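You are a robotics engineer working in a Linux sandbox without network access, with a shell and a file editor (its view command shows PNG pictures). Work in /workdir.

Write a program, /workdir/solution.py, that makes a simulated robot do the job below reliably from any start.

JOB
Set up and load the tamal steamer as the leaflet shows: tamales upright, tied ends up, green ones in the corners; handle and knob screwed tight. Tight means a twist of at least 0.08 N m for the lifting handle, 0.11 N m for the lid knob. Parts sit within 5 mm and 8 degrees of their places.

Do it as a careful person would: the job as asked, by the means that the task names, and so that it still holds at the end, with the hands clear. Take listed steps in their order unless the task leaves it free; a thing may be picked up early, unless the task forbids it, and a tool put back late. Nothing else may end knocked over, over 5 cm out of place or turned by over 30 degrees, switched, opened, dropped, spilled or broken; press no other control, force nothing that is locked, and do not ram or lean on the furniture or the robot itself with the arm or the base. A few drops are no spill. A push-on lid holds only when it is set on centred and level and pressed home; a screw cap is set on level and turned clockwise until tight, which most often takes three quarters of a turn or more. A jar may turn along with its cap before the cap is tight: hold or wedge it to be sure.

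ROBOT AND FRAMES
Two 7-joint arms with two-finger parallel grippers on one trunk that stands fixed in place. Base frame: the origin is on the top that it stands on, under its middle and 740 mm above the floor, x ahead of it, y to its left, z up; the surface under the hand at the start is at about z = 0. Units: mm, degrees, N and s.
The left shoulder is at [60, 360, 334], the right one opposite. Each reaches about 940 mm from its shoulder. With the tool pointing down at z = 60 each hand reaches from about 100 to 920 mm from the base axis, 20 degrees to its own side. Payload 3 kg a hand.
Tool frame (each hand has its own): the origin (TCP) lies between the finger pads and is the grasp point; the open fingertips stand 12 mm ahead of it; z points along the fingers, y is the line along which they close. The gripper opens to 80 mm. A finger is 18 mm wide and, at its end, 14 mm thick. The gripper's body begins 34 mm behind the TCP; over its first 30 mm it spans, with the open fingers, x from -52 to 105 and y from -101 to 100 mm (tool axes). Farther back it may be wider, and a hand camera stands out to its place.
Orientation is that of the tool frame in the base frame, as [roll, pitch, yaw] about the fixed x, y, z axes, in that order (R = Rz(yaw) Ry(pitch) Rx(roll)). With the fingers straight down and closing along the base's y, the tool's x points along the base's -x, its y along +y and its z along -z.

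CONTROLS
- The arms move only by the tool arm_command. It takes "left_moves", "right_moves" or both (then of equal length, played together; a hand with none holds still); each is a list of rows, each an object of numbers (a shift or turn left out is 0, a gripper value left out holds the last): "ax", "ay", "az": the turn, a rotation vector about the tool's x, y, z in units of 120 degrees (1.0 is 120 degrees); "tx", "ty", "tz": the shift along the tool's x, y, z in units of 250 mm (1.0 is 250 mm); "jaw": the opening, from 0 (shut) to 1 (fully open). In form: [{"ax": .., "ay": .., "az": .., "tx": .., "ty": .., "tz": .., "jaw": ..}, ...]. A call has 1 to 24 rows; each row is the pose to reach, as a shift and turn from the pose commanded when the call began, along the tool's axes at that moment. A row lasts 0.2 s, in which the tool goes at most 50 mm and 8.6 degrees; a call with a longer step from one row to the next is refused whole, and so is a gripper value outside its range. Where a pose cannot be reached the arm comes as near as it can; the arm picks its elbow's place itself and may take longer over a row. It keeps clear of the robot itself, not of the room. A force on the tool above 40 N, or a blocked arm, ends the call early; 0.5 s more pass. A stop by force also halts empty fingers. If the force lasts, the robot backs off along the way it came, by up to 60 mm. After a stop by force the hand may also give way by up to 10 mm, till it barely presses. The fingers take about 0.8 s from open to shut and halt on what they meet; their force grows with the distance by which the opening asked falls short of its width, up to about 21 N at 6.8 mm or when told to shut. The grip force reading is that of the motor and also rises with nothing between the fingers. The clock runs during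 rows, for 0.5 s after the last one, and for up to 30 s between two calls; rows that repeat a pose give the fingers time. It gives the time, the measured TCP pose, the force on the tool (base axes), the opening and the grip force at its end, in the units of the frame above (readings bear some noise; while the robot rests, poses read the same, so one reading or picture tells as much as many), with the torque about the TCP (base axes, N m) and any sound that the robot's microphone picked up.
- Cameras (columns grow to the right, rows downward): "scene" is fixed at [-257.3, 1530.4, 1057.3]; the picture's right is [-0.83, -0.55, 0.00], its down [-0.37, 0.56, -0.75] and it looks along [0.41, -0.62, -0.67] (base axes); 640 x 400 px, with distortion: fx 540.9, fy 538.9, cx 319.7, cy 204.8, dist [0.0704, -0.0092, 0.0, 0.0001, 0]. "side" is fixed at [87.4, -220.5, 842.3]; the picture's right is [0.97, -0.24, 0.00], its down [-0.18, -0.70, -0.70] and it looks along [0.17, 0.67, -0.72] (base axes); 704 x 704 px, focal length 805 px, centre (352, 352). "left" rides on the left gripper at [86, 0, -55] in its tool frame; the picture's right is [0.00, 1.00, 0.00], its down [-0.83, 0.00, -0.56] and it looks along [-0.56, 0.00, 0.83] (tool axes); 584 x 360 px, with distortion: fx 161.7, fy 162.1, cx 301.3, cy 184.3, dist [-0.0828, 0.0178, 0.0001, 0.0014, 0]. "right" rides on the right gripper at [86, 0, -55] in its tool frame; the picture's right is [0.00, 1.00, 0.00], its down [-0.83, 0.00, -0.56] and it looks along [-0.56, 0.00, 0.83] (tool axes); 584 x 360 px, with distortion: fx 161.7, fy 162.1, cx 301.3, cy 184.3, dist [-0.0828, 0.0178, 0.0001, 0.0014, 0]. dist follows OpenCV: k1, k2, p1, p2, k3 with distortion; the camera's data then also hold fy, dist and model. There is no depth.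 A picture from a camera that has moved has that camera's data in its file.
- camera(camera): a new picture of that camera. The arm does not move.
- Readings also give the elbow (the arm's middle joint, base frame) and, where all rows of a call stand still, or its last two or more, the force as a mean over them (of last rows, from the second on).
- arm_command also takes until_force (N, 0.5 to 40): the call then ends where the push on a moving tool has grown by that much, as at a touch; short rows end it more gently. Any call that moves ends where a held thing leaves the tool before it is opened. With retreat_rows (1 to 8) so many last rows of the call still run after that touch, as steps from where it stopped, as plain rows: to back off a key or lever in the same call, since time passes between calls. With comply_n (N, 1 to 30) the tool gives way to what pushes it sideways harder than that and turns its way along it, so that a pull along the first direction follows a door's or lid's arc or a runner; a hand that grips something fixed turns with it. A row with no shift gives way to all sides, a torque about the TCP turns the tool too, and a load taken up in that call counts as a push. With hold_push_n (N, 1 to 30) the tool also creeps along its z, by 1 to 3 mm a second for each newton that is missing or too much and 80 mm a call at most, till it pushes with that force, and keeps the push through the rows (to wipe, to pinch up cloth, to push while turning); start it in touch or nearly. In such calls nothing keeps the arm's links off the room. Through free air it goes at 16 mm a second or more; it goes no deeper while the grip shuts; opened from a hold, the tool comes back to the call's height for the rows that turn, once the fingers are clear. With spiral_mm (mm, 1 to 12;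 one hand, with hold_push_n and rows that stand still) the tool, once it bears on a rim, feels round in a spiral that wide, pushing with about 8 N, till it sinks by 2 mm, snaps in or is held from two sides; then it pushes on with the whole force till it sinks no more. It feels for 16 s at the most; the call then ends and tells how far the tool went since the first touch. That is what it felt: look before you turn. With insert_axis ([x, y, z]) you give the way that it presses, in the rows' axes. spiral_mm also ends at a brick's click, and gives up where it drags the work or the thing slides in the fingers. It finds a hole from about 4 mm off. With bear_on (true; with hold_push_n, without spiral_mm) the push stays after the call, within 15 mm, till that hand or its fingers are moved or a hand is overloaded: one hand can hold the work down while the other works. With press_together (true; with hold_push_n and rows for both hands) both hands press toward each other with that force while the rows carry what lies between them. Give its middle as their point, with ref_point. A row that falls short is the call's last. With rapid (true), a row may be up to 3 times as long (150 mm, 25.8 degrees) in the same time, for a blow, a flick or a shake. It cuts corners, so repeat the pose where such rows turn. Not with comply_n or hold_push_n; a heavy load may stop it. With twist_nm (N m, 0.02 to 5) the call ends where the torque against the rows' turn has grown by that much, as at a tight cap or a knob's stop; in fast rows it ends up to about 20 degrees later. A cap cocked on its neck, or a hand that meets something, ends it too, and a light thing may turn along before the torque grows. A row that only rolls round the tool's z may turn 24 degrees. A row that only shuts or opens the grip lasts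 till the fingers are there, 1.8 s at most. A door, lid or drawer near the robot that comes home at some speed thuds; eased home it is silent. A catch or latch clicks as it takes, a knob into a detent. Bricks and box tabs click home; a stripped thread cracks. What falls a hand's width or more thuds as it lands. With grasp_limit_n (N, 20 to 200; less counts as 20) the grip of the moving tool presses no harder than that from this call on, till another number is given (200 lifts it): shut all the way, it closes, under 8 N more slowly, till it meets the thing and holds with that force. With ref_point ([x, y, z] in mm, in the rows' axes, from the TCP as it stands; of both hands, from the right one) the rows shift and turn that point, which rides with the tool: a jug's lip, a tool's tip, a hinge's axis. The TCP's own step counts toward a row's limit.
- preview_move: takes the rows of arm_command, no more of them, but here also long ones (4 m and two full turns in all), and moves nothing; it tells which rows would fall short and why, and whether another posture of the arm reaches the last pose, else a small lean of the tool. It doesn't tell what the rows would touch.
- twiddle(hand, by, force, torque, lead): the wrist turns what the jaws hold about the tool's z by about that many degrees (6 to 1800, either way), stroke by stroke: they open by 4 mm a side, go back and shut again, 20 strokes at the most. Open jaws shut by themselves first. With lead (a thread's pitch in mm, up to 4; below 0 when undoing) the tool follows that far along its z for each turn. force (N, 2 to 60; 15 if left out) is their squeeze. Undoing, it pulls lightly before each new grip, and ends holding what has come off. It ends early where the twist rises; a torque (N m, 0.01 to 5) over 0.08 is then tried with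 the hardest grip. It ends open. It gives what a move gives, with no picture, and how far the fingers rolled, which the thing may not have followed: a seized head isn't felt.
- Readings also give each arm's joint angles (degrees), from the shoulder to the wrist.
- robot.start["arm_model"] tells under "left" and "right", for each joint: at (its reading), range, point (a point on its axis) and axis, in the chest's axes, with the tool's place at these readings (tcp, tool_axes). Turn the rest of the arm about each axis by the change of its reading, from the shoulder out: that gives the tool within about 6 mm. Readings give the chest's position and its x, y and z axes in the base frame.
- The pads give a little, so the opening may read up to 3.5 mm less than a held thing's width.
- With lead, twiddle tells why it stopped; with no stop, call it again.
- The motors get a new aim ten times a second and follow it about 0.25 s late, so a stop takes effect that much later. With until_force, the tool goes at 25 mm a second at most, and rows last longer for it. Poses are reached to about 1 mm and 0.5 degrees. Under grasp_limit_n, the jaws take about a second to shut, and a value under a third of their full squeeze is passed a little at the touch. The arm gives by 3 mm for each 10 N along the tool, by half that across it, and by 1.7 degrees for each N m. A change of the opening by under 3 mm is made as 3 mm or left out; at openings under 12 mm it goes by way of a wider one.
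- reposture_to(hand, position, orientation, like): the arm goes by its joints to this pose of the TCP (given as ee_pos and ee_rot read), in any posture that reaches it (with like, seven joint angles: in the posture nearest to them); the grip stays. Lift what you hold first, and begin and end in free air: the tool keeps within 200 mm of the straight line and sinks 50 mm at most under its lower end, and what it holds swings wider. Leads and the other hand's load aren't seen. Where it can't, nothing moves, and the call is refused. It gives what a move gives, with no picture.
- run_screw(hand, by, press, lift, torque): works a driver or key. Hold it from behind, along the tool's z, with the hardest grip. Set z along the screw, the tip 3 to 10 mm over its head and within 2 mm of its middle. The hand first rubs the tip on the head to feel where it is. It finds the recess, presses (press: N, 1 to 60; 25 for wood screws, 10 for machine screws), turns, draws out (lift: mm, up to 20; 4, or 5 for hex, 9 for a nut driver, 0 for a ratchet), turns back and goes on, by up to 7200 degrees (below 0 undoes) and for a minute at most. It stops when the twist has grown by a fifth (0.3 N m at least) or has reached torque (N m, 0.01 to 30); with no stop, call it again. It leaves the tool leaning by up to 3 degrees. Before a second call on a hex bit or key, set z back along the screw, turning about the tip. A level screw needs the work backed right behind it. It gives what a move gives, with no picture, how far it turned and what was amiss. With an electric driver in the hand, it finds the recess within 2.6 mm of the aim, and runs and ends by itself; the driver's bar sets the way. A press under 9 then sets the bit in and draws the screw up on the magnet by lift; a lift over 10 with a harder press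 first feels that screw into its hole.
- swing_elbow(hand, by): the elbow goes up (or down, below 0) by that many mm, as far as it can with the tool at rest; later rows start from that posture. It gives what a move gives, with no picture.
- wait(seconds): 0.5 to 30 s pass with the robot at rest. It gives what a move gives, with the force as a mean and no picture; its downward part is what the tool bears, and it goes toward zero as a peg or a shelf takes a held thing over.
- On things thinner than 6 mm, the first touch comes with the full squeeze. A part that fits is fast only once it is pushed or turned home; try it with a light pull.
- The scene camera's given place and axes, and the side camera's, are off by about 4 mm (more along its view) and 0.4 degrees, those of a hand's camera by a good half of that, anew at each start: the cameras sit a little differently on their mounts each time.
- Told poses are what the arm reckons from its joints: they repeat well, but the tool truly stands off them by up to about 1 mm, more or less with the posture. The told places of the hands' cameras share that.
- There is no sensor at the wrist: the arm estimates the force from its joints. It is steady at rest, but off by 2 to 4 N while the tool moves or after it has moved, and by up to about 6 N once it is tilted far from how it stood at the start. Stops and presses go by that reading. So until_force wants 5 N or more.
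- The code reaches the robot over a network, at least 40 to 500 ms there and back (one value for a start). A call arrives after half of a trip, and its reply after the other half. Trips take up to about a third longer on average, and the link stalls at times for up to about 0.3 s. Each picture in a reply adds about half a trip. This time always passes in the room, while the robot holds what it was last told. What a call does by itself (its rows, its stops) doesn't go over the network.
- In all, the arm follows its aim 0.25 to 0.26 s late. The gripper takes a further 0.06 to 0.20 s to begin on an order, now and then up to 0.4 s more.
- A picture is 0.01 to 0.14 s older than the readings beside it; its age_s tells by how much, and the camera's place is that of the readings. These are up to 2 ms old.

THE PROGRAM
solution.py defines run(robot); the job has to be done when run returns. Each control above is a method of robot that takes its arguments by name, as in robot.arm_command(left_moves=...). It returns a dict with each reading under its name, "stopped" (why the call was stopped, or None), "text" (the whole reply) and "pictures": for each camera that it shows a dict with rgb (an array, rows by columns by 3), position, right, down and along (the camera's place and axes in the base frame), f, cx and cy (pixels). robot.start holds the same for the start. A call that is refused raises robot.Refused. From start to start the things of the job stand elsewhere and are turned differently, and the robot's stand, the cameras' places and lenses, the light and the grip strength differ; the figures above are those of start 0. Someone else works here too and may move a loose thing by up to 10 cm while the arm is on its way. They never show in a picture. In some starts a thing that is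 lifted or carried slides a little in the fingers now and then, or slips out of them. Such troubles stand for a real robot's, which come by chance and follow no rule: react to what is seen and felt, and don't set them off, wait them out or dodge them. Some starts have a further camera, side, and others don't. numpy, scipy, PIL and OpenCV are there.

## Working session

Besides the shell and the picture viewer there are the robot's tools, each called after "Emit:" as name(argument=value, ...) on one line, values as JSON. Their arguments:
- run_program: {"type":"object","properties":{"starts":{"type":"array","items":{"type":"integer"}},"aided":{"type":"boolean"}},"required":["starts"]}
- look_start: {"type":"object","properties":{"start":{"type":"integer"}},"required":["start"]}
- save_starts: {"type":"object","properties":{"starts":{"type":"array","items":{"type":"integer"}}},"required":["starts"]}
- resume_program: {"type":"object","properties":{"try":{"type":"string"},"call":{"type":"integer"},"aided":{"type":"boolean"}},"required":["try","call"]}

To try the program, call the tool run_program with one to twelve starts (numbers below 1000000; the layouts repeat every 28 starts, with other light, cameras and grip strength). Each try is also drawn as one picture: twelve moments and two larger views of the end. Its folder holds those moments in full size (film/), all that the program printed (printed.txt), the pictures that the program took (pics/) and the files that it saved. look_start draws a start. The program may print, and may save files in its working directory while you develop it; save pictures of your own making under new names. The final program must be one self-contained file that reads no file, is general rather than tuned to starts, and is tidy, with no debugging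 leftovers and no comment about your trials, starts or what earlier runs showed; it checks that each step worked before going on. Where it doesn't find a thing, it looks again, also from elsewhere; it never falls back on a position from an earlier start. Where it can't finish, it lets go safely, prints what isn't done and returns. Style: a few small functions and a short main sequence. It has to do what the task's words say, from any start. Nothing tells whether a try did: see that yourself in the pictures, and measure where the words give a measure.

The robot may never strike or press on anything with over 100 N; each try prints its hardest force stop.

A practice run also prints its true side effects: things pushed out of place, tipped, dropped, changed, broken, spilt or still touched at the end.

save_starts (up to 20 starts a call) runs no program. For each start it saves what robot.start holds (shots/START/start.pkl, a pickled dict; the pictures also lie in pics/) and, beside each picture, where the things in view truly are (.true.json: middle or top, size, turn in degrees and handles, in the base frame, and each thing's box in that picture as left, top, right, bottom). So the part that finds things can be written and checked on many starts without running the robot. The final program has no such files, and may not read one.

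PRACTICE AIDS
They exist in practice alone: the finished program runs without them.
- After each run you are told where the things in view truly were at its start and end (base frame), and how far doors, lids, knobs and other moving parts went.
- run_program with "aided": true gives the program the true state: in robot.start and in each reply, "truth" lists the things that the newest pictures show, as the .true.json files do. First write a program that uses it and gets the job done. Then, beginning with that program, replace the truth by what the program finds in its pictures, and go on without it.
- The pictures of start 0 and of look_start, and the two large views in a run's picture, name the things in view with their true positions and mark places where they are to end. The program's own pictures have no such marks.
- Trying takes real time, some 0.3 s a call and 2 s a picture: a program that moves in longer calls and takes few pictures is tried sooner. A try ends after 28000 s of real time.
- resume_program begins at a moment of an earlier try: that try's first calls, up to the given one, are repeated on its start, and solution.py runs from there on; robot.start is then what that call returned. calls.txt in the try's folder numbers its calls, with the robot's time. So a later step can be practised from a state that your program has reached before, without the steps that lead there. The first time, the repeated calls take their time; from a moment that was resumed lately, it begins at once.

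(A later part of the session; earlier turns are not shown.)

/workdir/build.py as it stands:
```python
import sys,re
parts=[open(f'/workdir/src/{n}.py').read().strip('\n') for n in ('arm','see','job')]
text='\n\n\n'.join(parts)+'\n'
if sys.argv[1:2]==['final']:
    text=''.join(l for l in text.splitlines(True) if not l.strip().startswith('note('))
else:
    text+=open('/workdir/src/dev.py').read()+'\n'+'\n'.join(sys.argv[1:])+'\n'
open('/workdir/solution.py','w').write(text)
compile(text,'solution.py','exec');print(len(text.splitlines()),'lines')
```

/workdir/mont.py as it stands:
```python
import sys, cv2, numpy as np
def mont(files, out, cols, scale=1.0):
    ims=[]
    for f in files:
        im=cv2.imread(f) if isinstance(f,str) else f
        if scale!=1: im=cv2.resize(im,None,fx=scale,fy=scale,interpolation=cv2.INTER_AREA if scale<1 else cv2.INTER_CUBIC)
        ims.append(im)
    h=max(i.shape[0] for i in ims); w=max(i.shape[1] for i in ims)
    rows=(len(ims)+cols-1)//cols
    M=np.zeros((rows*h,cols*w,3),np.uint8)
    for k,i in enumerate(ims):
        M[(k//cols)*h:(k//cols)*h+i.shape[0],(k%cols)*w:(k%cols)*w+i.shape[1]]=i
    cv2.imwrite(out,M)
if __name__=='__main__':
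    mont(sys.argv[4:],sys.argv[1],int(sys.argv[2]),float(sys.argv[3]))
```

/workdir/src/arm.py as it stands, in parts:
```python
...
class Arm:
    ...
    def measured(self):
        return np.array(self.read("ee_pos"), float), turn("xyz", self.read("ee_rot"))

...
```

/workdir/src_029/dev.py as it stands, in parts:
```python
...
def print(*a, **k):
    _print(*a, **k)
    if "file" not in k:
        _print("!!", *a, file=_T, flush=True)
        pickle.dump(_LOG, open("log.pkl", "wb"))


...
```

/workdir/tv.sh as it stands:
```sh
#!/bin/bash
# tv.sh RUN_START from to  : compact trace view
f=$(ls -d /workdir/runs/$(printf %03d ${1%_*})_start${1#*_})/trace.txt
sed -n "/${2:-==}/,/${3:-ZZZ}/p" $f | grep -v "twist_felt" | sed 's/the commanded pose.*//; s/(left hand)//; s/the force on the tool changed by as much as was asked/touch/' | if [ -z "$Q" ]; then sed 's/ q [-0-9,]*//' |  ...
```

Emit:
run_program(starts=[0,1,2,10], aided=true)

```text
start 0: the program ran to its end; ended at 381 s after 215 calls; force stops 0; side effects: none; picture: runs/040_start0/film.png
truly, at the start (base frame, mm): tamal steamer pot middle [358.0, 552.0, 49.0], turned -101.0 degrees; steaming rack middle [178.0, 944.0, 25.0], turned -111.0 degrees; silver divider middle [340.0, 734.0, 33.0], turned 0.0 degrees; red divider middle [340.0, 802.0, 33.0], turned 0.0 degrees; silver divider middle [340.0, 700.0, 33.0], turned 0.0 degrees; red divider middle [340.0, 768.0, 33.0], turned 0.0 degrees; banana-leaf tamal middle [378.0, 365.0, 28.0], turned -93.0 degrees; banana-leaf tamal middle [379.0, 300.0, 28.0], turned -88.0 degrees; banana-leaf tamal middle [380.0, 227.0, 28.0], turned -91.0 degrees; banana-leaf tamal middle [380.0, 161.0, 28.0], turned -86.0 degrees; corn-husk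 tamal middle [243.0, 369.0, 28.0], turned -87.0 degrees; corn-husk tamal middle [244.0, 295.0, 28.0], turned -92.0 degrees; corn-husk tamal middle [245.0, 228.0, 28.0], turned -89.0 degrees; corn-husk tamal middle [245.0, 153.0, 28.0], turned -94.0 degrees; domed steamer lid middle [491.0, 951.0, 34.0], turned -107.0 degrees; lifting handle middle [195.0, 780.0, 39.0], turned -90.0 degrees
truly, at the end (base frame, mm): tamal steamer pot middle [360.0, 559.0, 49.0], turned -104.0 degrees; steaming rack middle [360.0, 561.0, 29.0], turned -23.0 degrees; silver divider middle [340.0, 736.0, 33.0], turned 0.0 degrees; red divider middle [340.0, 802.0, 33.0], turned 0.0 degrees; silver divider middle [341.0, 717.0, 41.0], turned 0.0 degrees; red divider middle [340.0, 768.0, 33.0], turned 0.0 degrees; banana-leaf tamal middle [378.0, 365.0, 28.0], turned -93.0 degrees; banana-leaf tamal middle [379.0, 300.0, 28.0], turned -88.0 degrees; banana-leaf tamal middle [380.0, 227.0, 28.0], turned -91.0 degrees; banana-leaf tamal middle [380.0, 161.0, 28.0], turned -86.0 degrees; corn-husk tamal middle [243.0, 369.0, 28.0], turned -87.0 degrees; corn-husk tamal middle [244.0, 295.0, 28.0], turned -92.0 degrees; corn-husk tamal middle [245.0, 228.0, 28.0], turned -89.0 degrees; corn-husk tamal middle [245.0, 153.0, 28.0], turned -94.0 degrees; domed steamer lid middle [491.0, 951.0, 34.0], turned -107.0 degrees; lifting handle middle [360.0, 561.0, 81.0], turned 27.0 degrees
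Trouble with the rack: it slipped out of the fingers.
Trouble with a silver divider: it does not go into its place.
Trouble with a silver divider: the divider is not in its stand.
Trouble with a silver divider: the divider is not in its stand.
Trouble with a silver divider: the divider is not in its stand.
Not done: a silver divider, a silver divider, a red divider, a red divider, a green tamal, a green tamal, a green tamal, a green tamal, a corn tamal, a corn tamal, a corn tamal, a corn tamal, the lid, the knob, tightening the knob

start 1: the program ran to its end; ended at 966 s after 578 calls; force stops 1, the hardest at 40 N; side effects: none; picture: runs/040_start1/film.png
truly, at the start (base frame, mm): tamal steamer pot middle [337.0, 556.0, 49.0], turned -89.0 degrees; steaming rack middle [153.0, 919.0, 25.0], turned -79.0 degrees; silver divider middle [340.0, 734.0, 33.0], turned 0.0 degrees; red divider middle [340.0, 802.0, 33.0], turned 0.0 degrees; silver divider middle [340.0, 700.0, 33.0], turned 0.0 degrees; red divider middle [340.0, 768.0, 33.0], turned 0.0 degrees; banana-leaf tamal middle [402.0, 359.0, 28.0], turned -100.0 degrees; banana-leaf tamal middle [394.0, 294.0, 28.0], turned -95.0 degrees; banana-leaf tamal middle [385.0, 222.0, 28.0], turned -98.0 degrees; banana-leaf tamal middle [377.0, 157.0, 28.0], turned -93.0 degrees; corn-husk tamal middle [268.0, 381.0, 28.0], turned -94.0 degrees; corn-husk tamal middle [259.0, 307.0, 28.0], turned -99.0 degrees; corn-husk tamal middle [251.0, 240.0, 28.0], turned -96.0 degrees; corn-husk tamal middle [242.0, 166.0, 28.0], turned -101.0 degrees; domed steamer lid middle [515.0, 949.0, 34.0], turned -86.0 degrees; lifting handle middle [195.0, 780.0, 39.0], turned -90.0 degrees
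truly, at the end (base frame, mm): tamal steamer pot middle [338.0, 555.0, 49.0], turned -89.0 degrees; steaming rack middle [338.0, 556.0, 29.0], turned -89.0 degrees; silver divider middle [314.0, 555.0, 51.0], turned 91.0 degrees; red divider middle [337.0, 579.0, 51.0], turned 1.0 degrees; silver divider middle [361.0, 556.0, 51.0], turned 91.0 degrees; red divider middle [338.0, 533.0, 51.0], turned 1.0 degrees; banana-leaf tamal middle [384.0, 509.0, 73.0], turned -89.0 degrees; banana-leaf tamal middle [294.0, 511.0, 73.0], turned -89.0 degrees; corn-husk tamal middle [386.0, 556.0, 73.0], turned -88.0 degrees; corn-husk tamal middle [339.0, 507.0, 73.0], turned 1.0 degrees; corn-husk tamal middle [337.0, 604.0, 73.0], turned 1.0 degrees; corn-husk tamal middle [290.0, 554.0, 73.0], turned -89.0 degrees; domed steamer lid middle [339.0, 555.0, 124.0], turned -85.0 degrees; lifting handle middle [338.0, 556.0, 81.0], turned -97.0 degrees; lid knob middle [339.0, 555.0, 165.0], turned 55.0 degrees; tamal board middle [329.0, 265.0, 7.0], turned -97.0 degrees
Trouble with the rack: it slipped out of the fingers.
Trouble with the rack: it slipped out of the fingers.
Trouble with a silver divider: it slipped out of the fingers.
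Trouble with the knob: the hand met something on its way.
Trouble with the knob: it was lost from sight.
Trouble after the knob: the arm fell short of a pose.
Trouble with the knob: the arm fell short of a pose.
Trouble after the knob: the arm fell short of a pose.
Not done: the knob, tightening the knob

start 2: the program ran to its end; ended at 1042 s after 624 calls; force stops 0; side effects: none; picture: runs/040_start2/film.png
truly, at the start (base frame, mm): tamal steamer pot middle [303.0, 570.0, 49.0], turned -94.0 degrees; steaming rack middle [141.0, 923.0, 25.0], turned -125.0 degrees; silver divider middle [340.0, 734.0, 33.0], turned 0.0 degrees; red divider middle [340.0, 802.0, 33.0], turned 0.0 degrees; silver divider middle [340.0, 700.0, 33.0], turned 0.0 degrees; red divider middle [340.0, 768.0, 33.0], turned 0.0 degrees; banana-leaf tamal middle [368.0, 403.0, 28.0], turned -90.0 degrees; banana-leaf tamal middle [372.0, 337.0, 28.0], turned -85.0 degrees; banana-leaf tamal middle [375.0, 265.0, 28.0], turned -88.0 degrees; banana-leaf tamal middle [378.0, 199.0, 28.0], turned -83.0 degrees; corn-husk tamal middle [233.0, 401.0, 28.0], turned -84.0 degrees; corn-husk tamal middle [237.0, 327.0, 28.0], turned -89.0 degrees; corn-husk tamal middle [240.0, 260.0, 28.0], turned -86.0 degrees; corn-husk tamal middle [244.0, 185.0, 28.0], turned -91.0 degrees; domed steamer lid middle [530.0, 940.0, 34.0], turned -71.0 degrees; lifting handle middle [195.0, 780.0, 39.0], turned -90.0 degrees
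truly, at the end (base frame, mm): tamal steamer pot middle [303.0, 570.0, 49.0], turned -94.0 degrees; steaming rack middle [303.0, 571.0, 29.0], turned -169.0 degrees; silver divider middle [280.0, 572.0, 51.0], turned 86.0 degrees; red divider middle [304.0, 594.0, 51.0], turned -4.0 degrees; silver divider middle [327.0, 569.0, 51.0], turned 86.0 degrees; red divider middle [302.0, 547.0, 51.0], turned -4.0 degrees; banana-leaf tamal middle [346.0, 521.0, 73.0], turned -93.0 degrees; banana-leaf tamal middle [255.0, 526.0, 73.0], turned -93.0 degrees; banana-leaf tamal middle [351.0, 612.0, 73.0], turned -94.0 degrees; banana-leaf tamal middle [261.0, 618.0, 73.0], turned -94.0 degrees; corn-husk tamal middle [233.0, 401.0, 28.0], turned -84.0 degrees; corn-husk tamal middle [301.0, 522.0, 73.0], turned -3.0 degrees; corn-husk tamal middle [256.0, 574.0, 73.0], turned -94.0 degrees; corn-husk tamal middle [307.0, 618.0, 73.0], turned -4.0 degrees; domed steamer lid middle [530.0, 940.0, 34.0], turned -71.0 degrees; lifting handle middle [303.0, 571.0, 81.0], turned -93.0 degrees
Trouble with a corn tamal: the tamal does not hang in the fingers as it should.
Trouble with a corn tamal: no tamal could be stood up.
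Trouble with a corn tamal: no tamal could be stood up.
Trouble with a corn tamal: the arm fell short of a pose.
Trouble with a corn tamal: the arm fell short of a pose.
Trouble with a corn tamal: the arm fell short of a pose.
Trouble with a corn tamal: the arm fell short of a pose.
Not done: a corn tamal, the lid, the knob, tightening the knob

start 10: the program ran to its end; ended at 183 s after 113 calls; force stops 0; side effects: none; picture: runs/040_start10/film.png
truly, at the start (base frame, mm): tamal steamer pot middle [310.0, 559.0, 49.0], turned -92.0 degrees; steaming rack middle [218.0, 961.0, 25.0], turned -59.0 degrees; silver divider middle [340.0, 734.0, 33.0], turned 0.0 degrees; red divider middle [340.0, 802.0, 33.0], turned 0.0 degrees; silver divider middle [340.0, 700.0, 33.0], turned 0.0 degrees; red divider middle [340.0, 768.0, 33.0], turned 0.0 degrees; banana-leaf tamal middle [347.0, 375.0, 28.0], turned -76.0 degrees; banana-leaf tamal middle [366.0, 312.0, 28.0], turned -71.0 degrees; banana-leaf tamal middle [387.0, 243.0, 28.0], turned -74.0 degrees; banana-leaf tamal middle [405.0, 180.0, 28.0], turned -69.0 degrees; corn-husk tamal middle [216.0, 341.0, 28.0], turned -70.0 degrees; corn-husk tamal middle [237.0, 270.0, 28.0], turned -75.0 degrees; corn-husk tamal middle [257.0, 206.0, 28.0], turned -72.0 degrees; corn-husk tamal middle [278.0, 134.0, 28.0], turned -77.0 degrees; domed steamer lid middle [553.0, 850.0, 34.0], turned -99.0 degrees; lifting handle middle [195.0, 780.0, 39.0], turned -90.0 degrees
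truly, at the end (base frame, mm): tamal steamer pot middle [310.0, 559.0, 49.0], turned -92.0 degrees; steaming rack middle [313.0, 557.0, 29.0], turned -61.0 degrees; silver divider middle [340.0, 734.0, 33.0], turned 0.0 degrees; red divider middle [340.0, 802.0, 33.0], turned 0.0 degrees; silver divider middle [340.0, 700.0, 33.0], turned 0.0 degrees; red divider middle [340.0, 768.0, 33.0], turned 0.0 degrees; banana-leaf tamal middle [347.0, 375.0, 28.0], turned -76.0 degrees; banana-leaf tamal middle [366.0, 312.0, 28.0], turned -71.0 degrees; banana-leaf tamal middle [387.0, 243.0, 28.0], turned -74.0 degrees; banana-leaf tamal middle [405.0, 180.0, 28.0], turned -69.0 degrees; corn-husk tamal middle [216.0, 341.0, 28.0], turned -70.0 degrees; corn-husk tamal middle [237.0, 270.0, 28.0], turned -75.0 degrees; corn-husk tamal middle [257.0, 206.0, 28.0], turned -72.0 degrees; corn-husk tamal middle [278.0, 134.0, 28.0], turned -77.0 degrees; domed steamer lid middle [553.0, 850.0, 34.0], turned -99.0 degrees; lifting handle middle [313.0, 557.0, 84.0], turned 83.0 degrees
Trouble with the lifting handle: it was lost from sight.
Trouble with the lifting handle: it was lost from sight.
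Trouble with the lifting handle: it was lost from sight.
Not done: the lifting handle, tightening the handle, a silver divider, a silver divider, a red divider, a red divider, a green tamal, a green tamal, a green tamal, a green tamal, a corn tamal, a corn tamal, a corn tamal, a corn tamal, the lid, the knob, tightening the knob
```

```bash
cd /workdir; ./tv.sh 40_0 "== the rack" "== the lifting" | head -40; echo; ./tv.sh 40_0 "== a silver" "ZZZ" | head -50
```

```text
== the rack {}
   look 9
   look 10
   # close [179.03, 944.31, 20.2, 69.36]
57 l jaws<take n1 177.6,945.8,100.1 y0 l-0 F 1.7,2.8,-1.8 T -0.09 w 25.2 0.2
60 l lower<close_on n5 178.7,944.6,55.2 y0 l-0 F 2.9,1.6,1.4 T -0.14 w 25.2 0.1
61 l jaws<close_on n1 179.0,944.5,55.2 y0 l0 F 2.5,2.3,1.8 T -0.06 w 5.1 20.7
!! Trouble with the rack: it slipped out of the fingers.
64 l jaws<release n1 179.2,943.7,205.5 y0 l0 F 1.2,1.3,1.6 T -0.09 w 9.9 0.1
64 l recover n1 179.9,943.5,235.3 y0 l0 F -0.3,1.7,1.2 T -0.2 w 9.9 0.0
   look 11
   # pot [358.26, 552.25, 0.0, -11.13]
   # rack [307.59, 601.96, 24.4, 42.36]
   look 12
   look 13
   # close [182.07, 947.16, 20.2, 72.09]
84 l jaws<take n1 181.9,947.4,100.1 y-0 l-0 F 0.9,0.7,0.9 T -0.05 w 25.2 0.0
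87 l lower<close_on n5 182.6,947.1,55.5 y-0 l-0 F 0.7,-0.4,0.2 T -0.04 w 25.2 0.1
88 l jaws<close_on n1 182.6,947.1,55.5 y-0 l-0 F 1.0,-0.7,0.2 T -0.04 w 5.1 20.8
98 l lower<seat n16 358.1,552.8,65.8 y-0 l-0 F 1.2,2.0,-0.4 T 0.03 w 5.1 21.0
99 l jaws<release n1 358.1,552.6,65.9 y0 l-0 F 0.8,1.6,0.6 T -0.11 w 21.1 0.1
   look 14
   # pot [358.26, 552.39, 0.0, -11.13]
   # rack [357.32, 553.26, 24.4, 72.76]
== the lifting handle {}

== a silver divider {'silver': True, 'side': -1}
   look 26
   look 27
   # close [340.61, 785.7, 0.0, -0.16]
   look 28
   # plate [340.05, 700.95, 60.0, -0.04]
292 l jaws<take n1 380.7,700.8,123.8 y-0 l34 F 1.1,0.1,1.1 T -0.1 w 12.9 0.0
296 l lower<close_on n5 376.1,701.1,66.0 y0 l0 F 1.2,0.3,2.8 T -0.03 w 12.9 0.1
297 l jaws<close_on n1 376.1,701.0,66.0 y0 l0 F 1.4,0.9,2.9 T -0.04 w 2.4 20.8
304 l lower<seat n24 392.4,588.5,151.8 y76 l-0 F 0.7,0.4,1.1 T 0.01 w 2.4 20.6 stopped in row 3 : touch; 
305 l lower<seat n23 392.3,588.4,151.7 y76 l0 F 1.0,0.6,1.1 T -0.15 w 2.4 21.0 stopped in row 2 : touch; 
306 l seat<place_divider n1 392.5,588.5,154.6 y76 l0 F 1.6,1.3,0.0 T -0.24 w 2.4 20.6
308 l lower<seat n24 393.2,590.0,151.2 y75 l-0 F 2.2,1.2,1.2 T 0.02 w 2.4 21.6 stopped in row 3 : touch; 
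310 l lower<seat n23 392.7,589.6,151.1 y75 l-0 F 2.5,1.1,1.6 T -0.11 w 2.4 20.6 stopped in row 2 : touch; 
311 l seat<place_divider n1 392.3,589.5,154.5 y75 l-0 F 1.7,1.0,-0.7 T -0.11 w 2.4 21.2
313 l lower<seat n24 392.1,587.0,150.4 y76 l0 F 0.9,1.3,-0.4 T -0.03 w 2.4 21.4 stopped in row 3 : touch; 
314 l lower<seat n22 392.1,587.4,150.0 y76 l-0 F 1.0,2.3,0.4 T 0.16 w 2.4 20.6 stopped in row 3 : touch; 
315 l seat<place_divider n1 391.9,587.2,154.3 y76 l0 F 0.3,1.8,-0.2 T -0.1 w 2.4 21.3
318 l lower<seat n24 390.3,588.3,149.9 y76 l0 F 0.2,0.5,2.2 T -0.13 w 2.4 21.1 stopped in row 4 : touch; 
319 l lower<seat n22 390.3,588.1,149.6 y76 l-0 F -0.4,0.5,0.2 T 0.0 w 2.4 21.1 stopped in row 2 : touch; 
320 l seat<place_divider n1 390.5,588.3,154.5 y75 l-0 F 0.0,1.0,-0.5 T -0.14 w 2.4 21.2
322 l lower<seat n24 393.8,588.0,149.8 y75 l0 F -0.2,1.1,0.8 T -0.08 w 2.4 20.4 stopped in row 4 : touch; 
323 l lower<seat n22 393.9,587.9,149.5 y75 l0 F -0.1,0.8,1.0 T -0.13 w 2.4 21.2 stopped in row 3 : touch; 
324 l seat<place_divider n1 393.8,587.8,154.5 y75 l0 F 0.3,1.2,0.3 T -0.19 w 2.4 21.3
!! Trouble with a silver divider: it does not go into its place.
333 l lower<recover n12 376.0,701.4,83.0 y-0 l-0 F 0.4,0.0,0.8 T -0.09 w 2.0 20.9 stopped in row 11 : touch; 
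334 l lower<recover n4 376.3,700.9,82.8 y-0 l-0 F -0.1,1.4,2.0 T -0.14 w 2.4 20.8 stopped in row 3 : touch; 
335 l jaws<release n1 376.2,700.9,82.7 y-0 l-0 F -0.2,1.3,1.4 T -0.13 w 12.2 0.1
337 l recover n4 375.7,701.3,235.4 y-0 l-0 F 0.8,0.2,0.0 T -0.01 w 12.2 0.1
   look 29
   # pot [360.7, 559.62, 0.0, -14.57]
   # ridge [0.41, 0.37] [0.01, 0.03, 0.07] 6
   look 30
   # plate None
!! Trouble with a silver divider: the divider is not in its stand.
349 l jaws<release n1 380.7,701.0,124.7 y-0 l34 F 0.7,0.7,-0.3 T -0.04 w 79.9 0.1
350 l recover n3 381.0,699.8,234.8 y-0 l34 F 0.0,1.3,-0.9 T -0.24 w 79.9 0.0
   look 31
   # pot [360.53, 559.51, 0.0, -14.58]
   # ridge [0.46, 0.34] [0.01, 0.03, 0.09] 6
   look 32
   # plate None
!! Trouble with a silver divider: the divider is not in its stand.
362 l jaws<release n1 381.2,700.4,124.5 y0 l34 F 1.7,1.8,1.6 T -0.15 w 79.9 0.2
363 l recover n3 380.4,700.9,236.4 y-0 l34 F 0.0,0.0,0.4 T -0.04 w 79.9 0.0
   look 33
   # pot [360.46, 559.55, 0.0, -14.55]
   # ridge [0.43, 0.36] [0.01, 0.03, 0.08] 6
   look 34
   # plate None
```

```bash
cd /workdir && ./tv.sh 40_10 "== the lifting" "ZZZ" | head -50
```

```text
== the lifting handle {}
   look 12
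   look 13
   # close [195.39, 778.68, 0.0, 0.0]
81 l jaws<take n1 195.1,778.8,114.6 y90 l0 F 0.1,-0.1,0.5 T 0.09 w 42.9 0.0
83 l lower<close_on n5 195.3,778.6,68.1 y90 l-0 F 0.8,0.7,1.2 T 0.18 w 42.9 0.1
84 l jaws<close_on n1 195.3,778.6,68.1 y90 l-0 F 0.8,0.9,1.2 T 0.18 w 22.6 32.8
93 l lower<seat n9 312.9,557.9,113.1 y128 l-0 F 0.3,-0.6,0.8 T 0.05 w 22.6 32.5 stopped in row 9 : touch; 
94 l lower<seat n3 312.8,557.8,113.1 y128 l-0 F -0.4,0.4,0.0 T 0.12 w 22.6 33.2 stopped in row 3 : touch; 
96 l jaws<stroke n1 312.9,557.8,113.0 y128 l-0 F -0.1,0.8,0.5 T 0.02 w 22.9 32.7
100 l stroke<start_handle n15 314.2,559.1,112.5 y-97 l-0 F 0.4,-1.1,11.1 T 0.0 w 22.9 33.6
101 l stroke<start_handle n1 313.0,558.6,112.4 y-97 l-0 F 2.1,0.9,2.1 T -0.08 w 22.9 33.3
102 l jaws<release n1 312.5,557.9,112.3 y-97 l-0 F 0.6,0.8,-0.3 T 0.0 w 32.8 0.2
   # stroke None 0.0 [312.5, 557.9, 112.3] -97.0
107 l stroke<start_handle n24 312.6,558.1,112.4 y77 l0 F -0.5,-0.2,0.9 T 0.01 w 32.8 0.1
109 l stroke<start_handle n7 313.0,558.2,112.3 y128 l0 F -0.3,0.0,-0.4 T 0.17 w 32.8 0.1
   look 14
   # pot [310.35, 558.69, 0.0, -2.41]
   # head 0.9599999785423279
   # rack [313.67, 555.87, 24.4, 119.36]
   look 15
   look 16
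   look 17
   # close [341.91, 266.41, 0.0, 0.0]
   look 18
   # close None
!! Trouble with the lifting handle: it was lost from sight.
133 l jaws<release n1 341.8,266.6,114.6 y90 l-0 F 0.2,-0.1,0.1 T 0.17 w 60.0 0.0
134 l recover n3 341.0,266.6,234.7 y90 l0 F 0.8,-0.2,0.3 T 0.01 w 60.0 0.0
   look 19
   # pot [310.15, 558.52, 0.0, -2.4]
   # head 0.9599999785423279
   # rack [313.47, 555.69, 24.4, 119.33]
   look 20
   look 21
   look 22
   # close None
!! Trouble with the lifting handle: it was lost from sight.
155 l jaws<release n1 330.2,355.0,114.7 y90 l0 F 1.0,0.9,1.5 T 0.16 w 60.0 0.0
156 l recover n3 329.5,354.8,234.6 y90 l0 F -0.2,0.0,0.4 T 0.04 w 60.0 0.1
   look 23
   # pot [310.21, 558.51, 0.0, -2.33]
   # head 0.9700000286102295
   # rack [313.52, 555.65, 24.4, 119.35]
   look 24
   look 25
   look 26
   # close None
!! Trouble with the lifting handle: it was lost from sight.
178 l jaws<release n1 329.9,354.7,115.3 y90 l0 F -1.3,-0.2,1.7 T 0.02 w 60.0 0.1
```

```bash
cd /workdir && ls runs/040_start0 runs/040_start0/film; Q=1 ./tv.sh 40_0 "== a silver" "Trouble" | sed -n 7,22p; grep -n "" runs/040_start0/calls.txt | sed -n '150,160p' | cut -c1-200; python3 lg.py 40_0 28 30
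```

```text
runs/040_start0:
calls.txt
film
film.png
log.pkl
pics
printed.txt
solution.py
trace.txt

runs/040_start0/film:
00_0s.png
01_27s.png
02_49s.png
03_76s.png
04_93s.png
05_119s.png
06_144s.png
07_178s.png
08_219s.png
09_274s.png
10_321s.png
11_381s.png
   look 27
   # close [340.61, 785.7, 0.0, -0.16]
287 l travel<look_down n2 382.6,785.4,210.5 y-0 l34 F 1.7,1.3,1.2 T -0.18 w 79.9 0.0 q -21,21,-26,110,-16,74,-40
288 l travel<look_down n3 381.5,700.7,210.0 y-0 l34 F 0.3,1.6,0.0 T -0.18 w 79.9 0.1 q -16,12,-24,123,-17,74,-31
290 l travel<look_down n3 380.8,700.9,123.3 y-0 l34 F 1.3,0.0,0.8 T -0.14 w 79.9 0.1 q -17,22,-22,124,-15,63,-30
   look 28
   # plate [340.05, 700.95, 60.0, -0.04]
292 l jaws<take n1 380.7,700.8,123.8 y-0 l34 F 1.1,0.1,1.1 T -0.1 w 12.9 0.0 q -17,22,-22,124,-15,63,-30
294 l travel<take n5 375.9,700.7,87.8 y-0 l-0 F -1.7,3.3,2.0 T -0.14 w 12.9 0.0 q -31,15,-14,144,9,22,-54
296 l lower<close_on n5 376.1,701.1,66.0 y0 l0 F 1.2,0.3,2.8 T -0.03 w 12.9 0.1 q -32,18,-13,143,12,19,-56
297 l jaws<close_on n1 376.1,701.0,66.0 y0 l0 F 1.4,0.9,2.9 T -0.04 w 2.4 20.8 q -32,18,-13,143,12,19,-56
298 l travel<seat n4 375.6,700.6,210.8 y0 l0 F 0.8,3.3,0.0 T -0.04 w 2.4 20.6 q -29,-4,-18,143,-2,41,-46
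302 l travel<seat n11 392.3,588.3,210.5 y76 l-0 F 1.1,-0.1,0.6 T -0.07 w 2.4 20.5 q -30,-14,-5,154,-2,40,42
303 l travel<seat n2 392.6,588.7,155.1 y76 l-0 F 0.9,0.6,3.5 T -0.02 w 2.4 21.0 q -30,-5,-5,156,-1,29,42
304 l lower<seat n24 392.4,588.5,151.8 y76 l-0 F 0.7,0.4,1.1 T 0.01 w 2.4 20.6 q -30,-4,-5,156,-1,28,42 stopped in row 3 : touch; 
305 l lower<seat n23 392.3,588.4,151.7 y76 l0 F 1.0,0.6,1.1 T -0.15 w 2.4 21.0 q -29,-4,-5,156,0,29,41 stopped in row 2 : touch; 
150:150 288.4 s arm_command
151:151 289.7 s arm_command
152:152 289.9 s camera
153:153 292.0 s arm_command
154:154 293.8 s arm_command
155:155 295.5 s arm_command
156:156 296.9 s arm_command
157:157 298.4 s arm_command
158:158 301.5 s arm_command
159:159 302.7 s arm_command
160:160 304.1 s arm_command
```

View /workdir/runs/040_start0/film.png

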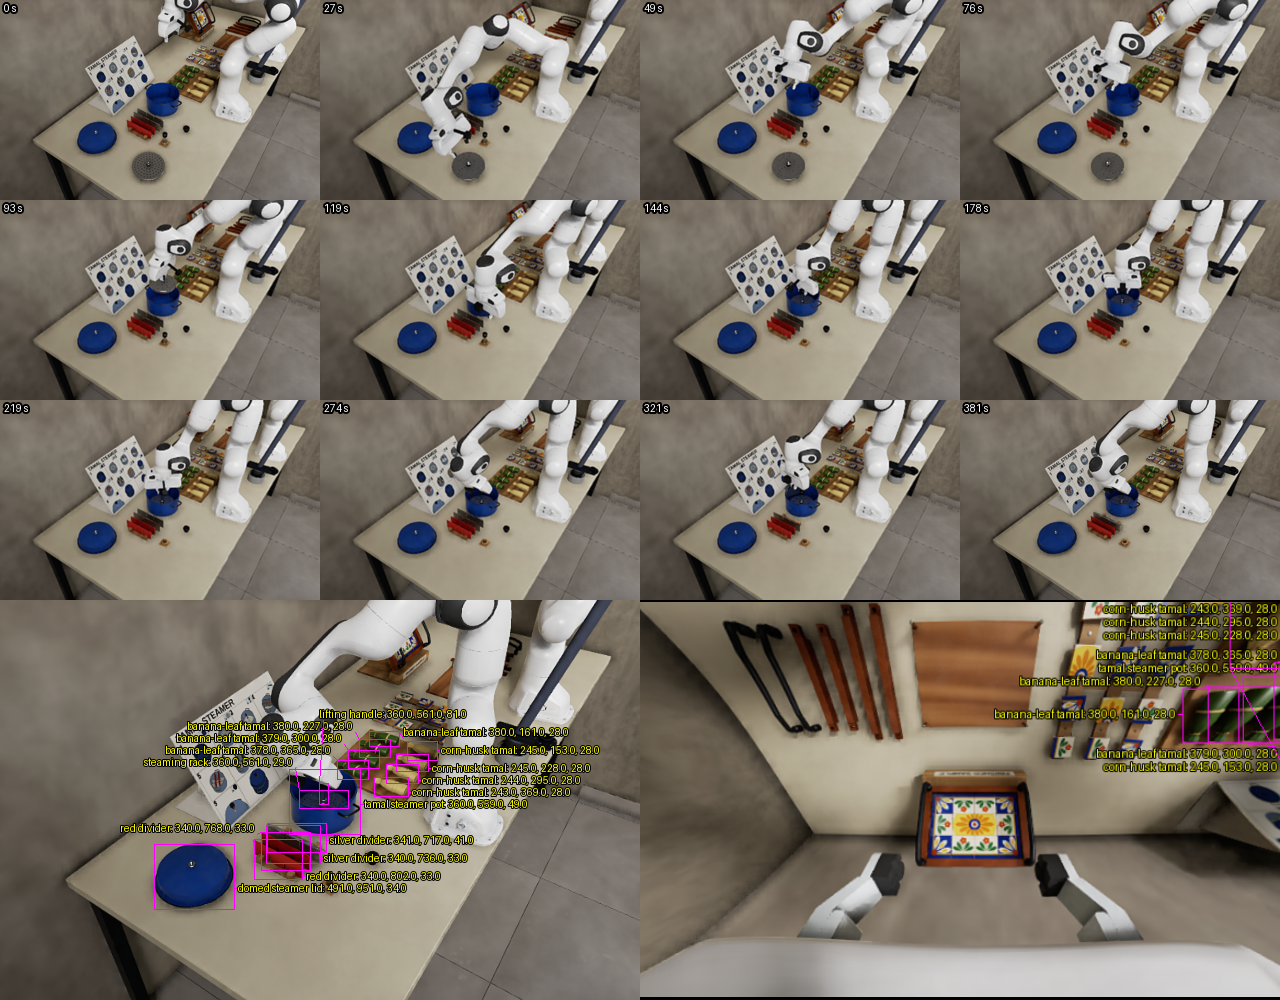

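View /workdir/v/a.png

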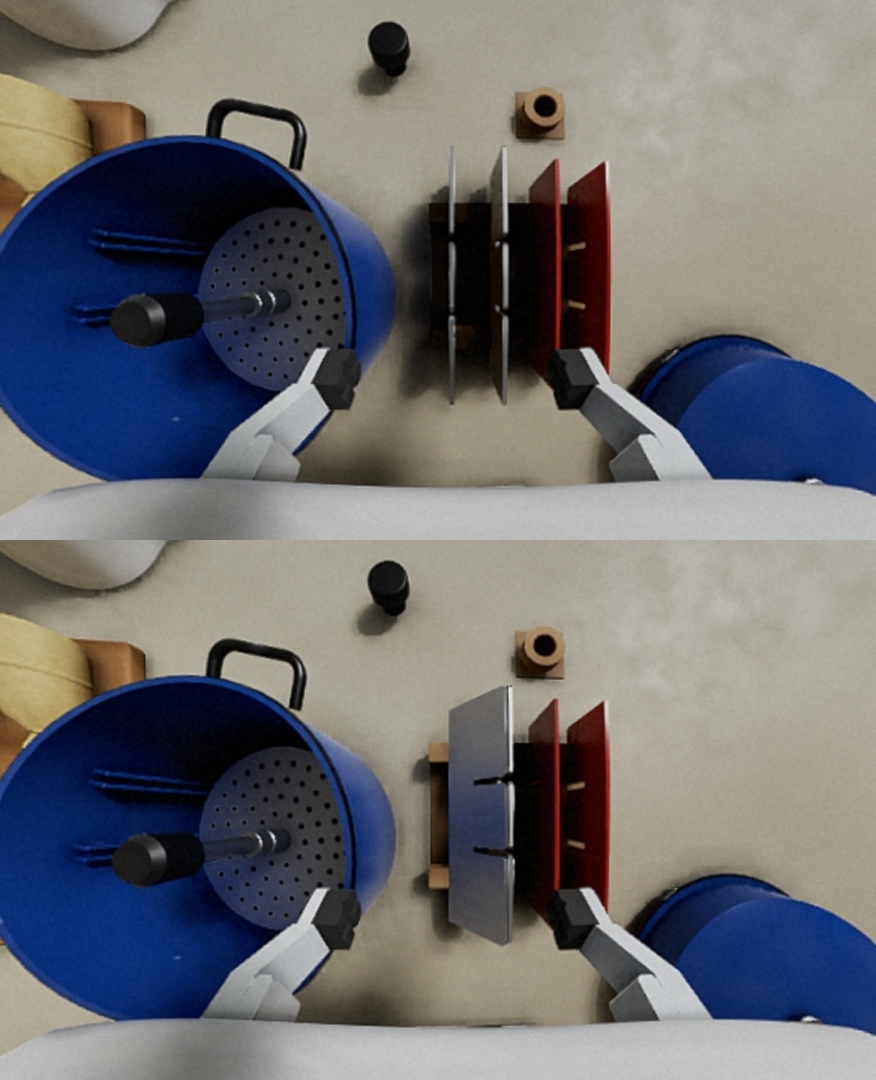

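```bash
cd /workdir && for s in 1 2; do ./tv.sh 40_$s "== a silver" "== a green" | grep -E "seat|!!|plate|# pot" | cut -c1-140; done; cat > exp/e11.py <<'E'
def _run(robot):
    arm = Arm(robot, "left")
    for cam in ("left","scene","side"):
        try: r = robot.camera(camera=cam)
        except Exception as e: print(e); continue
        print(cam, [ {k:v for k,v in t.items() if k!='box'} for t in r["truth"] if "silver" in t["name"] or "pot" in t["name"]])
    print(arm.measured())
E
python3 build.py "$(cat exp/e11.py)"
```

```text
   # plate [340.81, 700.49, 60.0, 0.03]
229 l lower<seat n24 360.3,591.8,84.7 y91 l-0 F -2.8,0.1,-1.5 T 0.35 w 2.0 26.1
   # pot [337.72, 555.46, 0.0, 1.14]
   # plate [341.32, 734.4, 60.0, -0.14]
!! Trouble with a silver divider: it slipped out of the fingers.
   # pot [337.9, 555.54, 0.0, 1.08]
   # plate [346.52, 733.59, 60.0, -0.06]
272 l lower<seat n24 313.9,591.5,84.0 y91 l0 F -1.8,1.4,1.9 T -0.13 w 2.6 26.0
   # pot [337.68, 555.61, 0.0, 1.0]
   # plate [340.51, 768.13, 60.0, -0.06]
298 l lower<seat n24 373.8,533.3,84.6 y1 l-0 F -0.9,-0.3,-1.8 T 0.14 w 2.4 26.7
   # pot [337.79, 555.38, 0.0, 1.04]
   # plate [340.87, 802.39, 60.0, 0.01]
329 l lower<seat n24 373.6,579.4,84.5 y1 l0 F -1.5,-0.6,-0.7 T 0.29 w 2.4 26.0
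   # pot [337.83, 555.37, 0.0, 1.07]
   # plate [341.45, 699.55, 60.0, 0.15]
219 l lower<seat n24 329.9,604.7,84.5 y86 l0 F -0.6,0.8,0.0 T 0.08 w 2.0 43.1
   # pot [303.91, 569.69, 0.0, -3.7]
   # plate [341.39, 733.56, 60.0, 0.28]
245 l lower<seat n24 282.6,607.5,84.2 y86 l-0 F -0.6,-0.1,0.4 T 0.17 w 2.0 42.6
   # pot [304.0, 570.03, 0.0, -3.75]
   # plate [341.17, 767.37, 60.0, 0.23]
268 l lower<seat n24 338.3,544.2,85.1 y-4 l-0 F 0.2,-0.2,0.5 T 0.1 w 2.0 43.2
   # pot [303.77, 569.93, 0.0, -3.7]
   # plate [341.41, 801.74, 60.0, 0.18]
296 l lower<seat n24 341.4,590.9,84.5 y-4 l-0 F -1.5,1.6,-0.6 T 0.16 w 2.0 42.8
   # pot [303.68, 569.92, 0.0, -3.78]
1062 lines
```

Emit:
resume_program(try="040_start0", call=159, aided=true)

```text
start 0: the program ran to its end; ended at 304 s after 3 calls; force stops 0; side effects: ts low1 is still touched; picture: runs/041_start0/film.png
truly, at the start (base frame, mm): tamal steamer pot middle [358.0, 552.0, 49.0], turned -101.0 degrees; steaming rack middle [178.0, 944.0, 25.0], turned -111.0 degrees; silver divider middle [340.0, 734.0, 33.0], turned 0.0 degrees; red divider middle [340.0, 802.0, 33.0], turned 0.0 degrees; silver divider middle [340.0, 700.0, 33.0], turned 0.0 degrees; red divider middle [340.0, 768.0, 33.0], turned 0.0 degrees; banana-leaf tamal middle [378.0, 365.0, 28.0], turned -93.0 degrees; banana-leaf tamal middle [379.0, 300.0, 28.0], turned -88.0 degrees; banana-leaf tamal middle [380.0, 227.0, 28.0], turned -91.0 degrees; banana-leaf tamal middle [380.0, 161.0, 28.0], turned -86.0 degrees; corn-husk tamal middle [243.0, 369.0, 28.0], turned -87.0 degrees; corn-husk tamal middle [244.0, 295.0, 28.0], turned -92.0 degrees; corn-husk tamal middle [245.0, 228.0, 28.0], turned -89.0 degrees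; corn-husk tamal middle [245.0, 153.0, 28.0], turned -94.0 degrees; domed steamer lid middle [491.0, 951.0, 34.0], turned -107.0 degrees; lifting handle middle [195.0, 780.0, 39.0], turned -90.0 degrees
truly, at the end (base frame, mm): tamal steamer pot middle [360.0, 559.0, 49.0], turned -104.0 degrees; steaming rack middle [360.0, 561.0, 29.0], turned -23.0 degrees; silver divider middle [340.0, 734.0, 33.0], turned 0.0 degrees; red divider middle [340.0, 802.0, 33.0], turned 0.0 degrees; silver divider middle [385.0, 555.0, 119.0], turned 76.0 degrees; red divider middle [340.0, 768.0, 33.0], turned 0.0 degrees; banana-leaf tamal middle [378.0, 365.0, 28.0], turned -93.0 degrees; banana-leaf tamal middle [379.0, 300.0, 28.0], turned -88.0 degrees; banana-leaf tamal middle [380.0, 227.0, 28.0], turned -91.0 degrees; banana-leaf tamal middle [380.0, 161.0, 28.0], turned -86.0 degrees; corn-husk tamal middle [243.0, 369.0, 28.0], turned -87.0 degrees; corn-husk tamal middle [244.0, 295.0, 28.0], turned -92.0 degrees; corn-husk tamal middle [245.0, 228.0, 28.0], turned -89.0 degrees; corn-husk tamal middle [245.0, 153.0, 28.0], turned -94.0 degrees; domed steamer lid middle [491.0, 951.0, 34.0], turned -107.0 degrees; lifting handle middle [360.0, 561.0, 81.0], turned 27.0 degrees
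left [{'name': 'tamal steamer pot', 'centre': [360.0, 559.0, 49.0], 'size': [189.0, 247.0, 98.0], 'yaw': -104.0, 'tilt': 0, 'foot_top_z': [0.0, 98.0]}, {'name': 'silver divider', 'centre': [340.0, 734.0, 33.0], 'size': [169.0, 3.0, 54.0], 'yaw': 0.0, 'tilt': 0, 'foot_top_z': [6.0, 60.0]}, {'name': 'silver divider', 'centre': [386.0, 555.0, 119.0], 'size': [169.0, 3.0, 54.0], 'yaw': 76.0, 'tilt': 5, 'foot_top_z': [86.0, 152.0]}]
scene [{'name': 'tamal steamer pot', 'centre': [360.0, 559.0, 49.0], 'size': [189.0, 247.0, 98.0], 'yaw': -104.0, 'tilt': 0, 'foot_top_z': [0.0, 98.0]}, {'name': 'silver divider', 'centre': [340.0, 734.0, 33.0], 'size': [169.0, 3.0, 54.0], 'yaw': 0.0, 'tilt': 0, 'foot_top_z': [6.0, 60.0]}, {'name': 'silver divider', 'centre': [385.0, 555.0, 119.0], 'size': [169.0, 3.0, 54.0], 'yaw': 76.0, 'tilt': 5, 'foot_top_z': [85.0, 152.0]}]
side [{'name': 'tamal steamer pot', 'centre': [360.0, 559.0, 49.0], 'size': [189.0, 247.0, 98.0], 'yaw': -104.0, 'tilt': 0, 'foot_top_z': [0.0, 98.0]}, {'name': 'silver divider', 'centre': [340.0, 734.0, 33.0], 'size': [169.0, 3.0, 54.0], 'yaw': 0.0, 'tilt': 0, 'foot_top_z': [6.0, 60.0]}, {'name': 'silver divider', 'centre': [385.0, 555.0, 119.0], 'size': [169.0, 3.0, 54.0], 'yaw': 76.0, 'tilt': 5, 'foot_top_z': [85.0, 152.0]}]
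(array([392.6, 588.7, 155.2]), array([[-0.24868648, -0.96857941,  0.00299262],
       [-0.96856988,  0.24869836,  0.00463741],
       [-0.00523596, -0.0017453 , -0.99998477]]))
```

```bash
cd /workdir && for d in runs/0[1-4]*; do f=$d/trace.txt; [ -f $f ] || continue; n=$(grep -cE "jaws<(grip|close_on|pinch)" $f); echo "$(basename $d) grips=$n"; grep -B2 "left the tool" $f | sed 's/ q [-0-9,]*//; s/F [-0-9.,]* T [-0-9.]*//' | cut -c1-170; done 2>/dev/null | grep -v "grips=0" | head -120
```

```text
023_start0 grips=2
024_start0 grips=3
024_start3 grips=3
025_start0 grips=9
390 l jaws<pinch n1 421.5,165.6,31.1 y4 l30  w 20.4 9.4
   # pinch 17.3 20.4 9.4
392 l stand_tamal<load_tamal n4 420.9,165.9,170.1 y4 l30  w 17.0 0.1 stopped in row 4 (left hand): the held thing left the tool; the commanded pose is now the measured on
025_start6 grips=1
71 l lower<grip n5 269.5,967.2,55.3 y-0 l-0  w 26.9 0.1
73 l jaws<grip n1 269.4,967.1,55.4 y-0 l-0  w 5.0 41.1
74 l travel<seat n4 269.0,966.8,156.6 y-0 l-0  w 0.0 31.9 stopped in row 3 (left hand): the held thing left the tool; the commanded pose is now the measured one
026_start0 grips=46
026_start3 grips=20
026_start6 grips=3
60 l lower<grip n5 269.6,966.6,55.0 y-0 l0  w 25.0 0.0
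61 l jaws<grip n1 269.8,966.5,55.2 y-0 l-0  w 5.0 40.7
63 l travel<seat n4 269.8,966.4,186.1 y-0 l-0  w 0.0 31.2 stopped in row 4 (left hand): the held thing left the tool; the commanded pose is now the measured one
029_start0 grips=17
652 l jaws<pinch n1 504.3,166.5,90.0 y-90 l30  w 21.8 10.1 stops so far: 1, the hardest at 40 N
   # pinch 18.51 21.8 10.1
653 l load_tamal n4 504.5,165.7,149.7 y-90 l30  w 18.0 0.0 stops so far: 1, the hardest at 40 N stopped in row 4 (left hand): the held thing left the tool; the commanded 
029_start6 grips=20
844 l jaws<pinch n1 480.0,165.4,90.1 y-112 l30  w 21.6 16.1
   # pinch 19.6 21.6 16.1
846 l load_tamal n4 479.2,165.4,149.5 y-112 l30  w 19.9 0.0 stopped in row 4 (left hand): the held thing left the tool; the commanded pose is now the measured one
029_start7 grips=29
514 l travel<pinch n1 392.1,377.9,52.7 y-0 l30  w 37.9 0.0
516 l lower<pinch n5 392.9,378.3,31.4 y-0 l30  w 37.9 0.1
517 l jaws<pinch n1 393.0,378.6,31.3 y-0 l30  w 14.9 26.0 stopped in row 1 (left hand): the held thing left the tool; the commanded pose is now the measured one
--
   # pinch 16.4 16.6 0.1
614 l jaws<pinch n1 485.6,168.4,90.1 y-87 l30  w 36.5 0.0
616 l jaws<pinch n1 485.6,168.3,90.2 y-87 l30  w 12.5 43.1 stopped in row 1 (left hand): the held thing left the tool; the commanded pose is now the measured one
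83 l lower<_run n5 421.8,226.8,31.2 y-1 l30  w 38.4 0.1
!!  stairs 21.85:21.8/0.8 21.25:21.4/1.9 20.85:21.4/2.1 20.85:21.4/2.0 20.85:20.1/18.6
95 l _run<<module> n11 421.4,226.5,31.0 y-1 l30  w 19.0 16.8 stopped in row 1 (left hand): the held thing left the tool; the commanded pose is now the measured one
040_start0 grips=4
60 l lower<close_on n5 178.7,944.6,55.2 y0 l-0  w 25.2 0.1
61 l jaws<close_on n1 179.0,944.5,55.2 y0 l0  w 5.1 20.7
62 l travel<seat n4 179.1,943.5,205.6 y0 l0  w 0.0 16.8 stopped in row 4 (left hand): the held thing left the tool; the commanded pose is now the measured one
040_start1 grips=26
48 l lower<close_on n5 153.2,919.0,55.5 y0 l0  w 25.0 0.2
49 l jaws<close_on n1 154.4,919.5,55.2 y0 l0  w 5.1 25.6
51 l travel<seat n4 153.8,919.3,209.7 y0 l-0  w 0.0 20.5 heard: thud stopped in row 4 (left hand): the held thing left the tool; the commanded pose is now the measured on
--
76 l jaws<close_on n1 145.4,915.5,54.8 y0 l-0  w 4.9 25.9
78 l travel<seat n4 145.4,915.3,210.2 y-0 l0  w 4.9 26.1
81 l travel<seat n11 337.6,556.3,209.8 y-0 l0  w 0.0 20.3 stopped in row 11 (left hand): the held thing left the tool; the commanded pose is now the measured one
--
242 l lower<close_on n5 377.3,734.4,66.0 y0 l0  w 12.6 0.1
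243 l jaws<close_on n1 377.3,734.5,66.0 y-0 l0  w 2.4 26.2
244 l travel<seat n4 376.7,734.3,195.1 y-0 l0  w 0.0 19.7 stopped in row 4 (left hand): the held thing left the tool; the commanded pose is now the measured one
040_start10 grips=2
040_start2 grips=22
```

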